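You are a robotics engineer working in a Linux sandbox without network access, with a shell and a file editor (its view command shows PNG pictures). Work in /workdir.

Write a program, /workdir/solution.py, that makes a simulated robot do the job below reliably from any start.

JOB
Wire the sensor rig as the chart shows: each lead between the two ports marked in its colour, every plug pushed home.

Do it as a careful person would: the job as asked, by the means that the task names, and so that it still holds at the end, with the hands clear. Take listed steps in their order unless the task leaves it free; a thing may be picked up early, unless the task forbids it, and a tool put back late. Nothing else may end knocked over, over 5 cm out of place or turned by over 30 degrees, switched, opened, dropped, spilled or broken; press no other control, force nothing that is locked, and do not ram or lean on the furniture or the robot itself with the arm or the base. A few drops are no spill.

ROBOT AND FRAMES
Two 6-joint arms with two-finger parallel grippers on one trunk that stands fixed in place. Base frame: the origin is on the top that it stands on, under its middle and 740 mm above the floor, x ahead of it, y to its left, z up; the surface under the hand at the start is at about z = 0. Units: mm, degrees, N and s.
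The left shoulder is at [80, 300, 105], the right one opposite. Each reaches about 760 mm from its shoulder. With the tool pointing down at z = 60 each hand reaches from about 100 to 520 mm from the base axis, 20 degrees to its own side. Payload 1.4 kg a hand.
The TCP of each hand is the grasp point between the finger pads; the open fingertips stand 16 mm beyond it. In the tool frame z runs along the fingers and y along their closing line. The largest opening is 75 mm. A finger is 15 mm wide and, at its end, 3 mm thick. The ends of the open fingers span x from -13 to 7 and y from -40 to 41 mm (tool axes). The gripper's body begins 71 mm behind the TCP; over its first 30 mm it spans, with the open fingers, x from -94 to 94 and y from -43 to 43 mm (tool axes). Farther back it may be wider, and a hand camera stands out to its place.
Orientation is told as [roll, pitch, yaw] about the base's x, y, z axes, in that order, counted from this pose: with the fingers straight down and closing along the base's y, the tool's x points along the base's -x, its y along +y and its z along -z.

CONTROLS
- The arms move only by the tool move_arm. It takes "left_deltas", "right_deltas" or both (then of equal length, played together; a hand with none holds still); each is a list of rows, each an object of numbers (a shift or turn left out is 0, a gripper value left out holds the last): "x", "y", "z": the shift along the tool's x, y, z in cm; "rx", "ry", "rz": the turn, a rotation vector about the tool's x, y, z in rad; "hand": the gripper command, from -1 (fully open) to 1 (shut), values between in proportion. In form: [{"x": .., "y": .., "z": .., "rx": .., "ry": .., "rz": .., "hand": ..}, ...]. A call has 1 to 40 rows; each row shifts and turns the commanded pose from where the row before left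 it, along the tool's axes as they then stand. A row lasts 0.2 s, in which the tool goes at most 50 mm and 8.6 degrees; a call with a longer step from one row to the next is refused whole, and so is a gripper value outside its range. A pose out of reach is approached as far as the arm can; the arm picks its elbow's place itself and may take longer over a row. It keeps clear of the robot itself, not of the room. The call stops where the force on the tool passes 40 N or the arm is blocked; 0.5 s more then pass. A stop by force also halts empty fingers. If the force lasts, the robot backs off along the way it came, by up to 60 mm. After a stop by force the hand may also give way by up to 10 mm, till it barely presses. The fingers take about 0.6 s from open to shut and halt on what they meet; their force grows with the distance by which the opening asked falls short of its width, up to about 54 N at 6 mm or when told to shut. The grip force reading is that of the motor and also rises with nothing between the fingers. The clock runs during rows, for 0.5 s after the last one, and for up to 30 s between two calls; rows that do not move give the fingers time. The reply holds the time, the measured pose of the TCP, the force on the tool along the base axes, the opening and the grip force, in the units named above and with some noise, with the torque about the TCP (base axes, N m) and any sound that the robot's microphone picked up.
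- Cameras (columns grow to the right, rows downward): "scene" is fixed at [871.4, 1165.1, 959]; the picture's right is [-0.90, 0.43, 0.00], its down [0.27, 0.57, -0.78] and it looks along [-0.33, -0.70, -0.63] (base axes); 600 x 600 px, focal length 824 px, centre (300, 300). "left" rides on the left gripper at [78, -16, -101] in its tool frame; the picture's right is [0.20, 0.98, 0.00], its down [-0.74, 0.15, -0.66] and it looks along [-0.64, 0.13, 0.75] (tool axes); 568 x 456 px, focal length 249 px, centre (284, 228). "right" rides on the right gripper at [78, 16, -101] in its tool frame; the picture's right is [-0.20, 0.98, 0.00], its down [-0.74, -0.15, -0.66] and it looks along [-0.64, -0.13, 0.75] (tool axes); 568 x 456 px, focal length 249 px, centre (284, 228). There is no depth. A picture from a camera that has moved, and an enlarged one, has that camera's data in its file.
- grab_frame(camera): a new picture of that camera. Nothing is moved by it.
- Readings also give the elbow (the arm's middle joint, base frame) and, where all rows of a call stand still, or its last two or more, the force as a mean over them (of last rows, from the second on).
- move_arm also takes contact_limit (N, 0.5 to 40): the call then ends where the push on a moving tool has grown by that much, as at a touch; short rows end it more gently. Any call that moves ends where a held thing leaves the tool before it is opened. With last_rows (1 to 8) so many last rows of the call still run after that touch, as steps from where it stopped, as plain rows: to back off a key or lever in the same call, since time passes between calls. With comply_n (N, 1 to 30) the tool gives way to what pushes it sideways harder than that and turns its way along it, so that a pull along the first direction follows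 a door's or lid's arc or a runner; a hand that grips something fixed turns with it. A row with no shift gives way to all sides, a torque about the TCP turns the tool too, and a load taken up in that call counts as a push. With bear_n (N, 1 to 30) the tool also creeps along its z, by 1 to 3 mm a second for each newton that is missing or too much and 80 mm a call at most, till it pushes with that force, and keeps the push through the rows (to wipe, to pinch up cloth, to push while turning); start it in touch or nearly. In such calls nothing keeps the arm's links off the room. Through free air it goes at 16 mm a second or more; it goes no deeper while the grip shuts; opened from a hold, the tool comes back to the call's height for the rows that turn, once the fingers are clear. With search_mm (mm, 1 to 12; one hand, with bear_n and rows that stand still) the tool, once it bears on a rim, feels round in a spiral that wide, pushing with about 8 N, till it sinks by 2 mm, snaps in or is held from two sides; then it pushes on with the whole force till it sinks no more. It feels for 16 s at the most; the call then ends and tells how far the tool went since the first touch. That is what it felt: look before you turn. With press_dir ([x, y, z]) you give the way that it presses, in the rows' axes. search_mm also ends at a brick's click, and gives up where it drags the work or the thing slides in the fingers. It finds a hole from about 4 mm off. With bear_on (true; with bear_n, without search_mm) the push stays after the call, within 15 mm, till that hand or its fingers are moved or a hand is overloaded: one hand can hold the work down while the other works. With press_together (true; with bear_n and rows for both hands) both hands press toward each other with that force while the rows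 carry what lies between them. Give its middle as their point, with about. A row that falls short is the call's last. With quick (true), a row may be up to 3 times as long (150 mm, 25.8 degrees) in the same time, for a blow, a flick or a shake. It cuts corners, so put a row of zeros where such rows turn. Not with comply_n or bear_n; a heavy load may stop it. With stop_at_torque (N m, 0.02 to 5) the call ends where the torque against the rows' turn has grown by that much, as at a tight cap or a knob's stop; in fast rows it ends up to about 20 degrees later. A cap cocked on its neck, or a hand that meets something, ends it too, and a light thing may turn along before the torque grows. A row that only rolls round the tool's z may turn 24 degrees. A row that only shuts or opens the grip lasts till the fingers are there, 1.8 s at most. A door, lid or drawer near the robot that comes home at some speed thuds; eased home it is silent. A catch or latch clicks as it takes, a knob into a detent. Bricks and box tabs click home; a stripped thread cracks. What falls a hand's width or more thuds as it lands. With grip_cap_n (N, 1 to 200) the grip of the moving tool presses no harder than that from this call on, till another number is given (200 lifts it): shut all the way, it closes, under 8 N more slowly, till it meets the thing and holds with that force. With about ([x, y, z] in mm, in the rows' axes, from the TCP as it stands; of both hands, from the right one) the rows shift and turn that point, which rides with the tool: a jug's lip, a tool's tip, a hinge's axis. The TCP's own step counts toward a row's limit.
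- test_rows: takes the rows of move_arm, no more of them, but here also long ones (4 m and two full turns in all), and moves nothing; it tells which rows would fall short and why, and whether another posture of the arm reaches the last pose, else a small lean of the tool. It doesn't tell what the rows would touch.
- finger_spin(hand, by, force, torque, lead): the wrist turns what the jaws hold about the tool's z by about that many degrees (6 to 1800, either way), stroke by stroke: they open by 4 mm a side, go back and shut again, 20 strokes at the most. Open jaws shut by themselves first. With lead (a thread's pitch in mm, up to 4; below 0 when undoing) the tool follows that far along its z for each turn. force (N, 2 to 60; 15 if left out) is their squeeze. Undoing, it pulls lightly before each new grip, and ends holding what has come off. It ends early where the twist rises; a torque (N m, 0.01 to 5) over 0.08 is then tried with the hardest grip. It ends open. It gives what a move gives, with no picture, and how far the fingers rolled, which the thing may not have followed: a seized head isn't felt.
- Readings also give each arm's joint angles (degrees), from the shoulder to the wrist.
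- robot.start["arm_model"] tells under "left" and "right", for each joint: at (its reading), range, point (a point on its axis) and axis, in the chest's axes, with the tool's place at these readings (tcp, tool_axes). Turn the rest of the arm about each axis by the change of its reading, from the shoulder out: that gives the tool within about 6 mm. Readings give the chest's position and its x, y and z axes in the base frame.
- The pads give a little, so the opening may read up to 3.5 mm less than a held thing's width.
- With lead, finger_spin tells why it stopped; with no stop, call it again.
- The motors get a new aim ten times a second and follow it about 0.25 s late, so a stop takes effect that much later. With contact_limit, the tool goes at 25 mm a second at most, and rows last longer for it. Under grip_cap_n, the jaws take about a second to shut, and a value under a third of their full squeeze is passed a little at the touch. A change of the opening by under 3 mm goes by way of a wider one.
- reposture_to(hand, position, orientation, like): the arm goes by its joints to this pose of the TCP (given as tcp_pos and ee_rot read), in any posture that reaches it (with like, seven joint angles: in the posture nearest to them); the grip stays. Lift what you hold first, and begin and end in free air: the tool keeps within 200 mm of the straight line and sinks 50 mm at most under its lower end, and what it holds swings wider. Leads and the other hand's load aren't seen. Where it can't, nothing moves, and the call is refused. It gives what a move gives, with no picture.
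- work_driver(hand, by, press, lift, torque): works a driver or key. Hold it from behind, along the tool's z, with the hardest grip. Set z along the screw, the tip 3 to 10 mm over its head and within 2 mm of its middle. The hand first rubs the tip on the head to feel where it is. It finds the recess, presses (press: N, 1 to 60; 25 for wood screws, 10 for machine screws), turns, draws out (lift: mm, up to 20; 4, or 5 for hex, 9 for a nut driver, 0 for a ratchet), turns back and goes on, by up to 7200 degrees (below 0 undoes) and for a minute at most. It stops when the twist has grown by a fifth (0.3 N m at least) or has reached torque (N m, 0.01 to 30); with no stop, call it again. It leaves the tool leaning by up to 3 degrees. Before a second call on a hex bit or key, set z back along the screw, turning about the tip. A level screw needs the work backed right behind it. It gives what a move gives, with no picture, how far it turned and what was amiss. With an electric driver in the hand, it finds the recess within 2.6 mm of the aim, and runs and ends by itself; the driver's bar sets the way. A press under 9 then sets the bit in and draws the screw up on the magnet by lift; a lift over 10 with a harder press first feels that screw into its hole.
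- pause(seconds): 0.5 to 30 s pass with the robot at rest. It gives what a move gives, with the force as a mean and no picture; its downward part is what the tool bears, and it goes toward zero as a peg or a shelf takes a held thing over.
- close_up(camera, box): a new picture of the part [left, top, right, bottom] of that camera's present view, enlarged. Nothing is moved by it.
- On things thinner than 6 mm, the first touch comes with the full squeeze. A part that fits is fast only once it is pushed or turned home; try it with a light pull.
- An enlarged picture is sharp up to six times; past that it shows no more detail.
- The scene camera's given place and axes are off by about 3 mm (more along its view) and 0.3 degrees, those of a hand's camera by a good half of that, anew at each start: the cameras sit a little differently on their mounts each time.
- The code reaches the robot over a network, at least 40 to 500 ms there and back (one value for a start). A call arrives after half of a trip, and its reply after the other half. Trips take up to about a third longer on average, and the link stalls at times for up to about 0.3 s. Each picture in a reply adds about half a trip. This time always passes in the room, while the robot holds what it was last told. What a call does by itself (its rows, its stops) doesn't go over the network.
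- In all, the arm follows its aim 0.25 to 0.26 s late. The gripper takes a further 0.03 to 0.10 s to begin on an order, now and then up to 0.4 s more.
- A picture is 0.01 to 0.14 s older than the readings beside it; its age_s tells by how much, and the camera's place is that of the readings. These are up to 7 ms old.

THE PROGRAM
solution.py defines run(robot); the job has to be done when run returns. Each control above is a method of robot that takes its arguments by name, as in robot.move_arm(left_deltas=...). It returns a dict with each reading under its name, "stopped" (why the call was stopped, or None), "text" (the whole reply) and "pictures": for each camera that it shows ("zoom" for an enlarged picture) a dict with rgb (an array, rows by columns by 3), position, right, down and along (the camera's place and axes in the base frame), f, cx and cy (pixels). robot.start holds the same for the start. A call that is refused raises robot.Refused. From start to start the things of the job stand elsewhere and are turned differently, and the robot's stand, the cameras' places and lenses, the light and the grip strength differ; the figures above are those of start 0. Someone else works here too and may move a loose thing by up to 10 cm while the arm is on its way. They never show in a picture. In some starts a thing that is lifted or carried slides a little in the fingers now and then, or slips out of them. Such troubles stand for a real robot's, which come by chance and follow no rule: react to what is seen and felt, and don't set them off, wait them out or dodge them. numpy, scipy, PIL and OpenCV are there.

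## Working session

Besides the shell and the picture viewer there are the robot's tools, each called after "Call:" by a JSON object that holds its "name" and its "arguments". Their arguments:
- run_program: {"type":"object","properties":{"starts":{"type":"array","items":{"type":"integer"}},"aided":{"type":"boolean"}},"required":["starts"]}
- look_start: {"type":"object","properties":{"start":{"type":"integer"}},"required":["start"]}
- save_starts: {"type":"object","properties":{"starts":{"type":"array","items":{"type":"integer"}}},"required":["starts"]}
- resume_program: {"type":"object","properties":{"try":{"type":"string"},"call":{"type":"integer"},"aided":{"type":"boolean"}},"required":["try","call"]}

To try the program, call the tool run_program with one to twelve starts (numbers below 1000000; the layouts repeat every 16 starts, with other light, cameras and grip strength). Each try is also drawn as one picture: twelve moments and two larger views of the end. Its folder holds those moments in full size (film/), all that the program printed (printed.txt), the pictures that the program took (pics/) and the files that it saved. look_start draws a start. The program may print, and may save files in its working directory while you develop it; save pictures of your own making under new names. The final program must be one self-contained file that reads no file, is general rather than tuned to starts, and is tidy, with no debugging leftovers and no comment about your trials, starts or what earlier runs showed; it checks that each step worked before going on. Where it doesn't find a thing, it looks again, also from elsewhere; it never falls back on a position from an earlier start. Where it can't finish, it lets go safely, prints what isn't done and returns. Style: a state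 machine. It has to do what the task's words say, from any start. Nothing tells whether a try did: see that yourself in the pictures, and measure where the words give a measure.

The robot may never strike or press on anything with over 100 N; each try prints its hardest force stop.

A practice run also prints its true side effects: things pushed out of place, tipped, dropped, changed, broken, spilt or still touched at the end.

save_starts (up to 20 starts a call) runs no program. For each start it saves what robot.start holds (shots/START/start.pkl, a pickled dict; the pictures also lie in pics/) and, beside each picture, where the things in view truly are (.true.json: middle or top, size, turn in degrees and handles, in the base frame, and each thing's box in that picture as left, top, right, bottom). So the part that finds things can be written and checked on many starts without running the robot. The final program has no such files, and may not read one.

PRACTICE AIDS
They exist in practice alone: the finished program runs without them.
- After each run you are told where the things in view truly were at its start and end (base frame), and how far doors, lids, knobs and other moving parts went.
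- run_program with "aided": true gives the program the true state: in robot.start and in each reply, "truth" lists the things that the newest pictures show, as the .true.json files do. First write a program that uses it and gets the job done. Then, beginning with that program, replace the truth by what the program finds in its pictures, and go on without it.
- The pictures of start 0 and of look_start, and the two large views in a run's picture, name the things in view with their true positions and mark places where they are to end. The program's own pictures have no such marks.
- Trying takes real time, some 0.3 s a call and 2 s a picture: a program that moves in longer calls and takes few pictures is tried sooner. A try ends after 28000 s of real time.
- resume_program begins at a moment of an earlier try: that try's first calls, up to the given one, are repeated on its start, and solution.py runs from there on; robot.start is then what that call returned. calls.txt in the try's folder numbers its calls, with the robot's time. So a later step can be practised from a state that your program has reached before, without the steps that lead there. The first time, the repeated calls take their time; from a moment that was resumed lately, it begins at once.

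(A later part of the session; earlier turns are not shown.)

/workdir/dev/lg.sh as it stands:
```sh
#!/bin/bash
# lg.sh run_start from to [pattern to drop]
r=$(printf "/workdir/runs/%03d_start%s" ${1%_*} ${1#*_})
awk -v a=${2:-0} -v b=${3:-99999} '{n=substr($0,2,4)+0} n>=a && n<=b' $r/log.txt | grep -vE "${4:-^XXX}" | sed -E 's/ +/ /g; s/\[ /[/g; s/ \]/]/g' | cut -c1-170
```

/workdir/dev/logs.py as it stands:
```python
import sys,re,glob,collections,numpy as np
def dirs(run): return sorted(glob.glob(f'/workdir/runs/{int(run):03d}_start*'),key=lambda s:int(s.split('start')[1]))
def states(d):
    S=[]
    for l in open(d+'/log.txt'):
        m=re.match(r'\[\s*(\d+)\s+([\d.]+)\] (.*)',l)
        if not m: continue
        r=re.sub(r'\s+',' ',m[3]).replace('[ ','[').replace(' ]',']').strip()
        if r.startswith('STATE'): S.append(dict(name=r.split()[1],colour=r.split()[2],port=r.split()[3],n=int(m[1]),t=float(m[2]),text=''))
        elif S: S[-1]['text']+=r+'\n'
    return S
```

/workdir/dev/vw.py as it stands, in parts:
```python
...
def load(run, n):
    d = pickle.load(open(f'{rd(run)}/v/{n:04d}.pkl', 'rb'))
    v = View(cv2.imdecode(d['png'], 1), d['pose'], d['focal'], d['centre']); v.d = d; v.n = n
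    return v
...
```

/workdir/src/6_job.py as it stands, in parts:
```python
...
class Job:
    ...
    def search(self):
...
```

View /workdir/v/a.png

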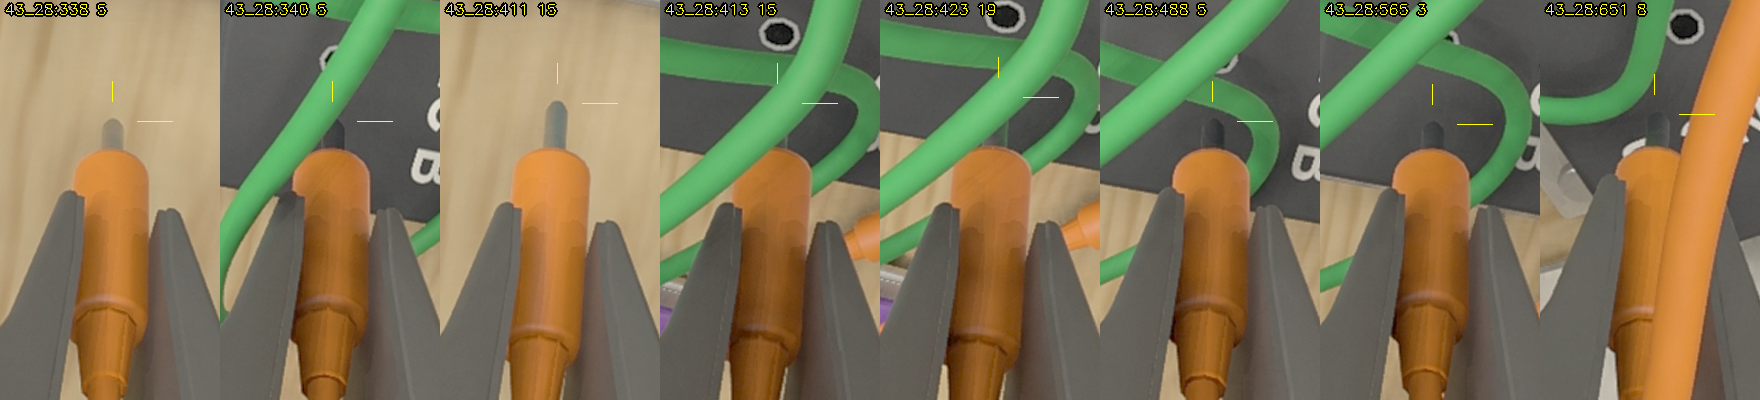

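```bash
cd /workdir/dev && cat > po.py <<'E'
from logs import *
import pickle
rows=[]
for run in sys.argv[1:]:
    for d in dirs(run):
        S=states(d)
        for i,s in enumerate(S):
            if s['name']!='push' or S[i-1]['name']!='touch': continue
            m=re.search(r'seek \(24.0, 5.0\) (\w+) tip \[(.*)\]',s['text'])
            if not m: continue
            tip=np.array(m[2].split(),float); mv=re.findall(r'move .* az (\S+) el (\S+) roll \S+ err \[(.*?)\] .* tip \[(.*)\]',S[i-1]['text'])
            az,el=float(mv[-1][0]),float(mv[-1][1]); st=pickle.load(open(f"{d}/st/{s['n']:04d}.pkl",'rb')); q=st['arm']['q']; mouth=st['job']['mouth']
            P=np.array([(x,45.) for x in (-120,-72,-24,24,72,120)]+[(x,-49.) for x in (-132,-84,-24,24,84,132)])[int(s['port'])]
            off=tip[:2]-(mouth[:2]-P if mouth is not None else 0); c,sn=np.cos(np.radians(az)),np.sin(np.radians(az))
            dt=S[i+1]['t']-s['t'] if i+1<len(S) else 0
            rows.append(dict(key=f"{run}_{d.split('start')[1]}",n=s['n'],colour=s['colour'],port=int(s['port']),ok='snap' in s['text'],first=S[i-3]['name']!='push',az=az,el=el,q=q,fwd=off[0]*c+off[1]*sn,side=-off[0]*sn+off[1]*c,z=tip[2],dt=dt,seen=mouth is not None,h=float(mv[0][3].split()[2])-40+0.8,found=m[1]=='True' and tip[2]<-4.5))
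pickle.dump(rows,open('po.pkl','wb'))
F=[r for r in rows if r['first']]
def tell(name,R):
    K=[r for r in R if r['ok']]
    if K: print(f"{name:22s} n {len(R):3d} ok {len(K):3d} found {sum(r['found'] for r in R):3d} fwd {np.mean([r['fwd'] for r in K]):5.1f} sd {np.std([r['fwd'] for r in K]):.1f} side {np.mean([r['side'] for r in K]):5.1f} sd {np.std([r['side'] for r in K]):.1f} dt {np.median([r['dt'] for r in K]):.1f} h {np.mean([r['h'] for r in R]):.1f}")
tell('all',F)
for c in (('red',),('green',),('yellow','orange'),('blue','purple')): tell(str(c),[r for r in F if r['colour'] in c])
for lo,hi in ((-50,-25),(-25,-17),(-17,-10),(-10,0),(0,20)): tell(f'el {lo}',[r for r in F if lo<=r['el']<hi])
for lo,hi in ((0,70),(70,80),(80,87),(87,93),(93,100),(100,110),(110,180)): tell(f'J5 {lo}',[r for r in F if lo<=r['q'][4]<hi])
for lo,hi in ((-180,-80),(-80,-40),(-40,0),(0,40),(40,80),(80,180)): tell(f'J6 {lo}',[r for r in F if lo<=r['q'][5]<hi])
for p in range(12): tell(f'port {p}',[r for r in F if r['port']==p])
tell('seen',[r for r in F if r['seen']]); tell('unseen',[r for r in F if not r['seen']])
for k in sorted({r['key'] for r in F}): tell(k,[r for r in F if r['key']==k])
E
python3 po.py 40 42 43
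```

```text
all                    n 306 ok 252 found 257 fwd   0.2 sd 1.3 side  -0.2 sd 1.2 dt 5.5 h 0.6
('red',)               n  53 ok  50 found  50 fwd   0.9 sd 0.9 side   0.2 sd 0.8 dt 5.1 h 0.3
('green',)             n  49 ok  43 found  46 fwd   0.8 sd 1.2 side  -0.6 sd 1.4 dt 6.1 h 2.4
('yellow', 'orange')   n 102 ok  75 found  76 fwd   0.6 sd 1.1 side  -0.1 sd 1.1 dt 6.0 h 3.1
('blue', 'purple')     n 102 ok  84 found  85 fwd  -0.9 sd 1.2 side  -0.4 sd 1.2 dt 4.8 h -2.6
el -50                 n  20 ok  16 found  17 fwd  -1.4 sd 1.0 side  -0.1 sd 0.6 dt 5.6 h -1.4
el -25                 n  89 ok  75 found  75 fwd  -0.4 sd 1.3 side  -0.3 sd 1.1 dt 4.9 h -1.5
el -17                 n  75 ok  64 found  64 fwd   0.7 sd 1.1 side  -0.2 sd 1.2 dt 5.2 h 0.5
el -10                 n  93 ok  72 found  76 fwd   0.6 sd 1.2 side  -0.3 sd 1.2 dt 6.2 h 2.4
el 0                   n  29 ok  25 found  25 fwd   0.7 sd 1.4 side  -0.1 sd 1.5 dt 5.9 h 2.6
J5 0                   n   8 ok   6 found   6 fwd  -1.9 sd 0.6 side  -2.5 sd 0.8 dt 5.1 h -2.9
J5 70                  n  52 ok  39 found  39 fwd  -0.2 sd 1.4 side  -1.2 sd 1.2 dt 5.0 h 1.0
J5 80                  n  56 ok  40 found  44 fwd   0.1 sd 1.4 side  -0.6 sd 1.3 dt 6.0 h 3.1
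J5 87                  n  34 ok  29 found  29 fwd   0.7 sd 1.1 side  -0.2 sd 1.3 dt 6.1 h 2.0
J5 93                  n  49 ok  46 found  47 fwd   1.1 sd 0.9 side   0.4 sd 0.8 dt 5.8 h 0.8
J5 100                 n  81 ok  69 found  69 fwd   0.2 sd 1.3 side   0.1 sd 0.8 dt 5.1 h -1.0
J5 110                 n  26 ok  23 found  23 fwd  -0.8 sd 0.9 side   0.0 sd 0.6 dt 4.8 h -1.9
J6 -180                n  98 ok  77 found  80 fwd   0.1 sd 1.4 side  -1.1 sd 1.4 dt 5.7 h 1.4
J6 -80                 n  27 ok  20 found  20 fwd  -0.0 sd 1.6 side  -0.3 sd 1.3 dt 7.4 h 4.0
J6 -40                 n  13 ok   8 found   9 fwd  -0.7 sd 1.3 side  -0.3 sd 0.5 dt 4.8 h 0.3
J6 0                   n   7 ok   6 found   6 fwd   0.9 sd 0.4 side   0.6 sd 0.6 dt 7.1 h 0.6
J6 40                  n 146 ok 126 found 127 fwd   0.4 sd 1.3 side   0.2 sd 0.7 dt 5.4 h -0.4
J6 80                  n  15 ok  15 found  15 fwd   0.0 sd 1.1 side   0.1 sd 0.9 dt 5.0 h -1.3
port 0                 n  27 ok  17 found  17 fwd  -0.7 sd 1.4 side   0.0 sd 0.7 dt 6.0 h -0.9
port 1                 n  26 ok  20 found  21 fwd   1.1 sd 0.8 side   0.2 sd 0.8 dt 7.4 h 3.0
port 2                 n  27 ok  24 found  24 fwd   0.9 sd 0.9 side   0.3 sd 0.7 dt 7.1 h 1.1
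port 3                 n  25 ok  23 found  24 fwd  -0.7 sd 0.6 side   0.3 sd 0.7 dt 4.7 h -2.6
port 4                 n  25 ok  22 found  23 fwd   1.1 sd 1.3 side  -0.9 sd 1.4 dt 6.2 h 2.8
port 5                 n  27 ok  17 found  17 fwd  -0.3 sd 1.2 side  -0.8 sd 1.2 dt 6.8 h 4.4
port 6                 n  23 ok  19 found  19 fwd  -0.9 sd 1.3 side  -0.2 sd 0.7 dt 4.8 h -3.2
port 7                 n  25 ok  23 found  23 fwd   1.2 sd 0.6 side   0.3 sd 0.8 dt 5.1 h 0.9
port 8                 n  26 ok  26 found  26 fwd   0.9 sd 0.8 side   0.1 sd 0.8 dt 4.6 h -0.5
port 9                 n  24 ok  21 found  23 fwd   0.6 sd 1.2 side  -0.3 sd 1.4 dt 5.9 h 1.9
port 10                n  27 ok  25 found  25 fwd  -1.2 sd 1.1 side  -1.5 sd 1.4 dt 4.4 h -3.7
port 11                n  24 ok  15 found  15 fwd   0.2 sd 1.0 side  -0.6 sd 1.3 dt 5.3 h 3.9
seen                   n 251 ok 220 found 224 fwd   0.3 sd 1.4 side  -0.3 sd 1.2 dt 5.6 h 0.7
unseen                 n  55 ok  32 found  33 fwd  -0.1 sd 1.1 side   0.1 sd 1.0 dt 5.2 h 0.1
40_0                   n  13 ok  12 found  12 fwd   0.3 sd 1.4 side  -0.7 sd 1.2 dt 5.9 h 0.5
40_1                   n  12 ok  11 found  11 fwd   0.8 sd 1.0 side  -0.6 sd 1.9 dt 6.9 h 0.7
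40_2                   n  12 ok  10 found  10 fwd   0.4 sd 1.0 side  -0.8 sd 0.9 dt 4.9 h 0.4
40_3                   n  13 ok   9 found  10 fwd  -0.2 sd 0.5 side   0.3 sd 0.6 dt 5.5 h -0.1
40_4                   n  13 ok  13 found  13 fwd   0.6 sd 0.9 side  -0.7 sd 1.1 dt 6.2 h -0.1
40_5                   n  12 ok   9 found   9 fwd   0.8 sd 0.8 side  -0.5 sd 1.3 dt 6.1 h 3.0
40_6                   n  12 ok  11 found  11 fwd  -0.3 sd 1.1 side  -0.9 sd 0.7 dt 5.8 h 1.6
40_7                   n  12 ok  10 found  10 fwd   0.7 sd 1.4 side   0.9 sd 0.6 dt 5.9 h -0.5
40_8                   n   8 ok   6 found   6 fwd   0.5 sd 1.2 side  -0.5 sd 0.8 dt 5.9 h 3.1
40_9                   n  11 ok  10 found  10 fwd  -0.8 sd 2.1 side  -0.3 sd 0.8 dt 6.4 h 1.2
42_0                   n   2 ok   2 found   2 fwd  -1.5 sd 0.3 side  -1.4 sd 1.6 dt 8.7 h -2.4
42_1                   n   5 ok   4 found   4 fwd   0.4 sd 0.5 side  -1.6 sd 1.3 dt 6.7 h 3.0
42_2                   n   3 ok   2 found   2 fwd  -1.6 sd 0.2 side  -1.2 sd 0.7 dt 5.1 h 0.8
42_4                   n   5 ok   3 found   4 fwd  -0.2 sd 0.4 side  -0.2 sd 0.5 dt 6.8 h -2.4
42_5                   n   2 ok   2 found   2 fwd   0.1 sd 0.8 side  -1.8 sd 0.4 dt 4.5 h -1.5
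42_7                   n   2 ok   2 found   2 fwd   0.3 sd 0.3 side   0.4 sd 0.4 dt 4.3 h -0.3
42_8                   n   7 ok   7 found   7 fwd   1.1 sd 0.5 side  -0.4 sd 0.7 dt 7.1 h 0.8
42_9                   n   4 ok   4 found   4 fwd  -1.7 sd 0.8 side  -1.2 sd 0.7 dt 5.1 h 1.0
43_13                  n  13 ok   8 found   8 fwd   1.3 sd 0.8 side   0.6 sd 0.8 dt 4.8 h 1.4
43_14                  n  13 ok   9 found   9 fwd   0.9 sd 1.6 side  -1.3 sd 1.1 dt 6.1 h 0.7
43_15                  n  13 ok  10 found  10 fwd   0.4 sd 1.1 side   0.7 sd 0.5 dt 5.0 h 0.4
43_17                  n  13 ok   8 found  10 fwd  -0.4 sd 1.6 side   0.6 sd 0.7 dt 4.8 h 0.9
43_20                  n  15 ok  12 found  12 fwd   1.0 sd 1.1 side  -0.4 sd 1.3 dt 6.8 h 0.5
43_21                  n  12 ok  11 found  11 fwd  -0.7 sd 1.6 side  -0.6 sd 0.4 dt 5.9 h 0.2
43_22                  n  12 ok  11 found  11 fwd  -0.2 sd 1.2 side   0.6 sd 0.9 dt 5.6 h -0.1
43_24                  n  12 ok  11 found  11 fwd   1.1 sd 1.1 side  -0.8 sd 0.7 dt 5.7 h -0.7
43_25                  n  14 ok  12 found  13 fwd   0.1 sd 0.8 side  -0.8 sd 1.3 dt 5.8 h 0.1
43_26                  n  12 ok  11 found  11 fwd  -0.6 sd 1.1 side   0.5 sd 0.7 dt 5.6 h 0.1
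43_27                  n  13 ok  12 found  12 fwd  -0.3 sd 1.1 side   0.0 sd 0.8 dt 5.4 h 0.5
43_28                  n  16 ok  10 found  10 fwd   0.5 sd 1.4 side   0.9 sd 0.6 dt 5.2 h 0.7
```

```bash
cd /workdir/dev && ./sm.sh 43_20 395 700 -t | cut -c1-330 | head -30; ./sm.sh 43_20 840 960 -t | cut -c1-300 | head -12
```

```text
*snap* seek[-1.2 2.2 -13.9] 
@400 648s SEARCH blue 3 L402:.97(-257,-90,5;-73) L403:.94(-305,-95,5;-68) @403PICK L405:.75(-306,-94,9;-68 r76) H410:95>99c9,15[94.2/91] W(-153,-66;20,-43) H428:20>28c-4,30[37.5/36] !alt v428 q 1.00 phi 58>79.3 c [-5.7 1.8 33.] tip [17.9 1.8 37.5] o 15.50 (0.7s) sc 46 T dz -9.0 dxy [1. -6.] t! @428LINE_UP *pop* H430:28>33c-4,32[
 @449INSPECT S2:.36/-1.9 S8:.00/0. S4:.45/-0.2 S9:.44/-0.5 S7:.41/-1.5 S1:.47/-0.8 S5:.40/0.1 S11:.50/0.2 S6:.32/6.9 S2:.82/-0.1 S4:.55/0.2 S9:.90/0.4 S7:.64/-0.2 S1:.91/-0.1 S5:.55/0.2 S11:.86/1.4 S6:.77/-0.3 S4:.90/-0.6 
@471 755s SEARCH red 8 L473:.45(-74,-122,10;177 e-9) L476:.20(-181,31,6;-6) L477:.21(-171,18,14;-7) L478:.37(-64,165,6;120) L479:.28(-110,-10,14;-37) L482:.45(-173,154,8;-64 e8) L485:.35(-66,8,14;-87) L486:.16(-89,-7,14;-79) *pop* L489:.54(-114,-34,40;-43 e19) @489PICK L491:.40(-123,-16,13;-46) 
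@491 782s SEARCH red 8 L494:.70(-81,-17,14;-137) @494PICK L496:.00(-63,-18,14;160) 
@496 792s SEARCH red 8 L499:.15(-184,-69,6;175) L500:.54(2,-19,14;-156) @500PICK L502:.91(-14,2,20;107 e-22) L504:.00(-0,24,14;180) 
@504 812s SEARCH red 8 L507:.33(62,-7,14;33) L508:.36(-51,-135,22;-97 e54) L509:.30(92,37,39;-85 e-20) L510:.21(5,-100,6;12) L514:.20(26,32,46;100) L515:.65(9,-19,32;-136 e20) @515PICK L517:.51(-9,-13,30;-89 e25) L519:.38(-26,-40,46;-31) 
@519 832s SEARCH red 8 L522:.65(69,-36,53;-158 e-51) @522PICK L524:.38(151,12,17;-164 e-15) 
@524 842s SEARCH red 8 L527:.40(105,-47,46;-63) L528:.32(138,-68,46;-55) L529:.36(112,-98,53;-151 e30) L531:.83(118,-103,55;-138 e35) @531PICK L533:.00(92,-86,14;170) 
@533 856s SEARCH red 8 L536:.33(239,-109,13;-115 e-24) L537:.23(194,-154,6;24) L539:.57(179,-170,19;27 e-38) @539PICK L541:.00(186,-191,6;130) 
@541 869s SEARCH red 8 L544:.34(167,-172,6;-69) L545:.29(115,-85,14;-33) L546:.66(96,-90,52;168 e45) @546PICK L548:.45(79,-70,48;121 e14) 
@548 883s SEARCH red 8 L551:.41(49,-113,18;120 e-16) L552:.33(-71,-83,46;-11) L553:.36(-82,-80,14;-7) L554:.34(88,-156,6;-50) L556:.93(116,-153,22;-59 e-46) @556PICK L558:.00(108,-130,6;-120) 
@558 896s SEARCH red 8 L561:.00(-18,-185,6;130) L562:.00(238,-189,6;0) L563:.10(80,-212,6;170) L564:.33(32,-215,6;38) L566:.22(170,-166,6;-168) L567:.49(125,-201,16;172 e33) L570:.79(90,-132,54;-149 e-43) @570PICK L572:.00(145,-79,14;10) 
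@572 914s SEARCH red 8 L575:.21(-18,-208,6;-159) L576:.31(-10,-212,21;-139 e51) L577:.29(-4,-225,73;53 e-62) L578:.17(-72,-244,6;29) L580:.48(153,-201,6;25) L581:.14(119,-209,6;-50) L584:.80(90,-134,51;-156 e-42) @584PICK L586:.00(145,-82,14;10) 
@586 933s SEARCH red 8 L589:.41(-0,-244,6;40) L590:.19(-3,-259,6;42) L591:.08(-37,-283,6;-162) L592:.06(-63,-299,6;-166) L594:.23(158,-191,6;119) L595:.30(125,-223,6;168) L598:.81(87,-133,47;-161 e-42) @598PICK L600:.00(131,-89,14;-170) @600PUT_ASIDE @600HOIST @604LOST 
@605 960s SEARCH red 2 L608:.25(-68,19,14;2) L609:.35(-90,11,29;-160 e51) L610:.35(-98,10,29;-159 e52) L611:.26(-13,-18,14;152) L613:.62(8,-19,35;-65 e19) @613PICK L615:.29(-12,-14,14;-41) 
@615 973s SEARCH red 8 L618:.50(-50,-124,22;66 e-53) L619:.27(-46,-106,6;33) L620:.19(100,26,14;-84) L621:.62(58,-45,57;-160 e-38) @621PICK L623:.00(92,9,14;-90) 
@623 985s SEARCH red 8 L626:.16(-85,-91,14;22) L627:.16(-153,-105,6;12) L628:.12(22,-109,6;-24) L630:.21(124,-107,6;176) L631:.90(81,-110,28;-64 e45) @631PICK L633:.00(58,-98,14;-30) 
@633 999s SEARCH red 8 L636:.82(125,-128,46;-164 e-52) @636PICK L638:.00(153,-85,14;0) 
@638 1008s SEARCH red 8 L641:.19(-4,-164,52;-177) L642:.25(22,-153,6;-1) L643:.17(-72,-163,6;5) L644:.21(63,-163,6;-32) L646:.34(181,-200,6;-21) L647:.53(134,-200,20;-74 e48) @647PICK L649:.39(106,-180,6;9) 
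@649 1023s SEARCH red 8 L652:.23(108,-189,6;138) L653:.34(38,-148,44;8 e-39) L654:.48(205,-213,6;120) L655:.64(194,-221,42;144 e45) @655PICK !SHORT left hand out of reach, approached as far as the arm can row 27 (row 27: the arm would meet the robot's ! @656BACK_OFF 
@659 1041s SEARCH red 8 L662:.26(349,-109,6;-151) L663:.40(201,-173,7;-164) L664:.31(337,-116,6;-153) L665:.27(189,-41,50;-96 e-29) L667:.95(185,-181,16;81 e-33) @667PICK L669:.39(164,-199,10;-52 e17) 
@669 1055s SEARCH red 8 L672:.40(174,-128,12;-87 e23) L673:.83(248,-171,15;75 e-30) @673PICK L675:.00(250,-158,6;-90) 
@675 1067s SEARCH red 8 L678:.90(276,-196,18;95 e-39) @678PICK L680:.58(296,-204,8;144) L682:.13(272,-180,6;-158) 
@682 1084s SEARCH red 8 !SHORT left hand out of reach, approached as far as the arm can row 2 (row 2: the arm would meet the robot's bo! @683BACK_OFF 
@686 1090s SEARCH red 8 L689:.44(275,-158,6;-107) L690:.39(234,-216,6;-126) L691:.20(235,-214,15;-125 e30) L692:.32(274,-135,24;120 e63) L694:.82(245,-231,6;-140) @694PICK L696:.20(227,-251,6;-73) @696PUT_ASIDE 
@697 1102s SEARCH blue 3 L699:.79(-172,-108,8;-79 r89) @699PICK
*snap* seek[0.9 1.5 -9.5] 
@848 1347s SEARCH red 2 L850:.85(-158,-62,14;125) L851:.86(-158,-62,14;125) L852:.87(-181,-20,6;-88) @852PICK L854:.84(-179,-20,15;-95 e-27) H858:85>88c12,16[66.7/66] W(-153,-66;20,-26) H879:20>12c3,21[21.4/24] !alt v879 q 1.00 phi 58>59.8 c [9.7 1.2 22.9] tip [31.3 1.2 35.4] o 10.50 (0.7s) sc 37 T 
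@890 1416s SEARCH red 2 L892:.92(-154,-97,14;177) @892PICK L894:.58(-155,-101,6;163) L896:.68(-150,-100,19;177 e-19) L898:.36(-141,-119,6;-178) 
@898 1437s SEARCH red 2 L901:.93(-152,-98,18;174 e-17) @901PICK L903:.68(-151,-98,18;169 e-16) 
@903 1452s SEARCH red 2 L906:.91(-153,-99,18;174 e-18) @906PICK L908:.33(-143,-120,6;-178) 
@908 1467s SEARCH red 2 L911:.88(-153,-98,19;174 e-20) @911PICK L913:.35(-142,-120,6;-178) 
@913 1480s SEARCH red 2 L916:.88(-152,-99,19;174 e-19) @916PICK L918:.35(-142,-120,6;-178) 
@918 1492s SEARCH red 2 L921:.88(-153,-98,18;174 e-19) @921PICK L923:.35(-142,-120,6;-178) 
@923 1507s SEARCH red 2 L926:.90(-152,-98,18;174 e-19) @926PICK L928:.33(-143,-120,6;-178) 
@928 1520s SEARCH red 2 L931:.88(-153,-98,19;174 e-19) @931PICK L933:.33(-142,-120,6;-178) 
@933 1534s SEARCH red 2 L936:.88(-152,-98,18;174 e-19) @936PICK L938:.33(-143,-121,6;-178) 
@938 1548s SEARCH red 2 L941:.90(-152,-98,18;174 e-19) @941PICK L943:.36(-142,-120,6;-178) 
```

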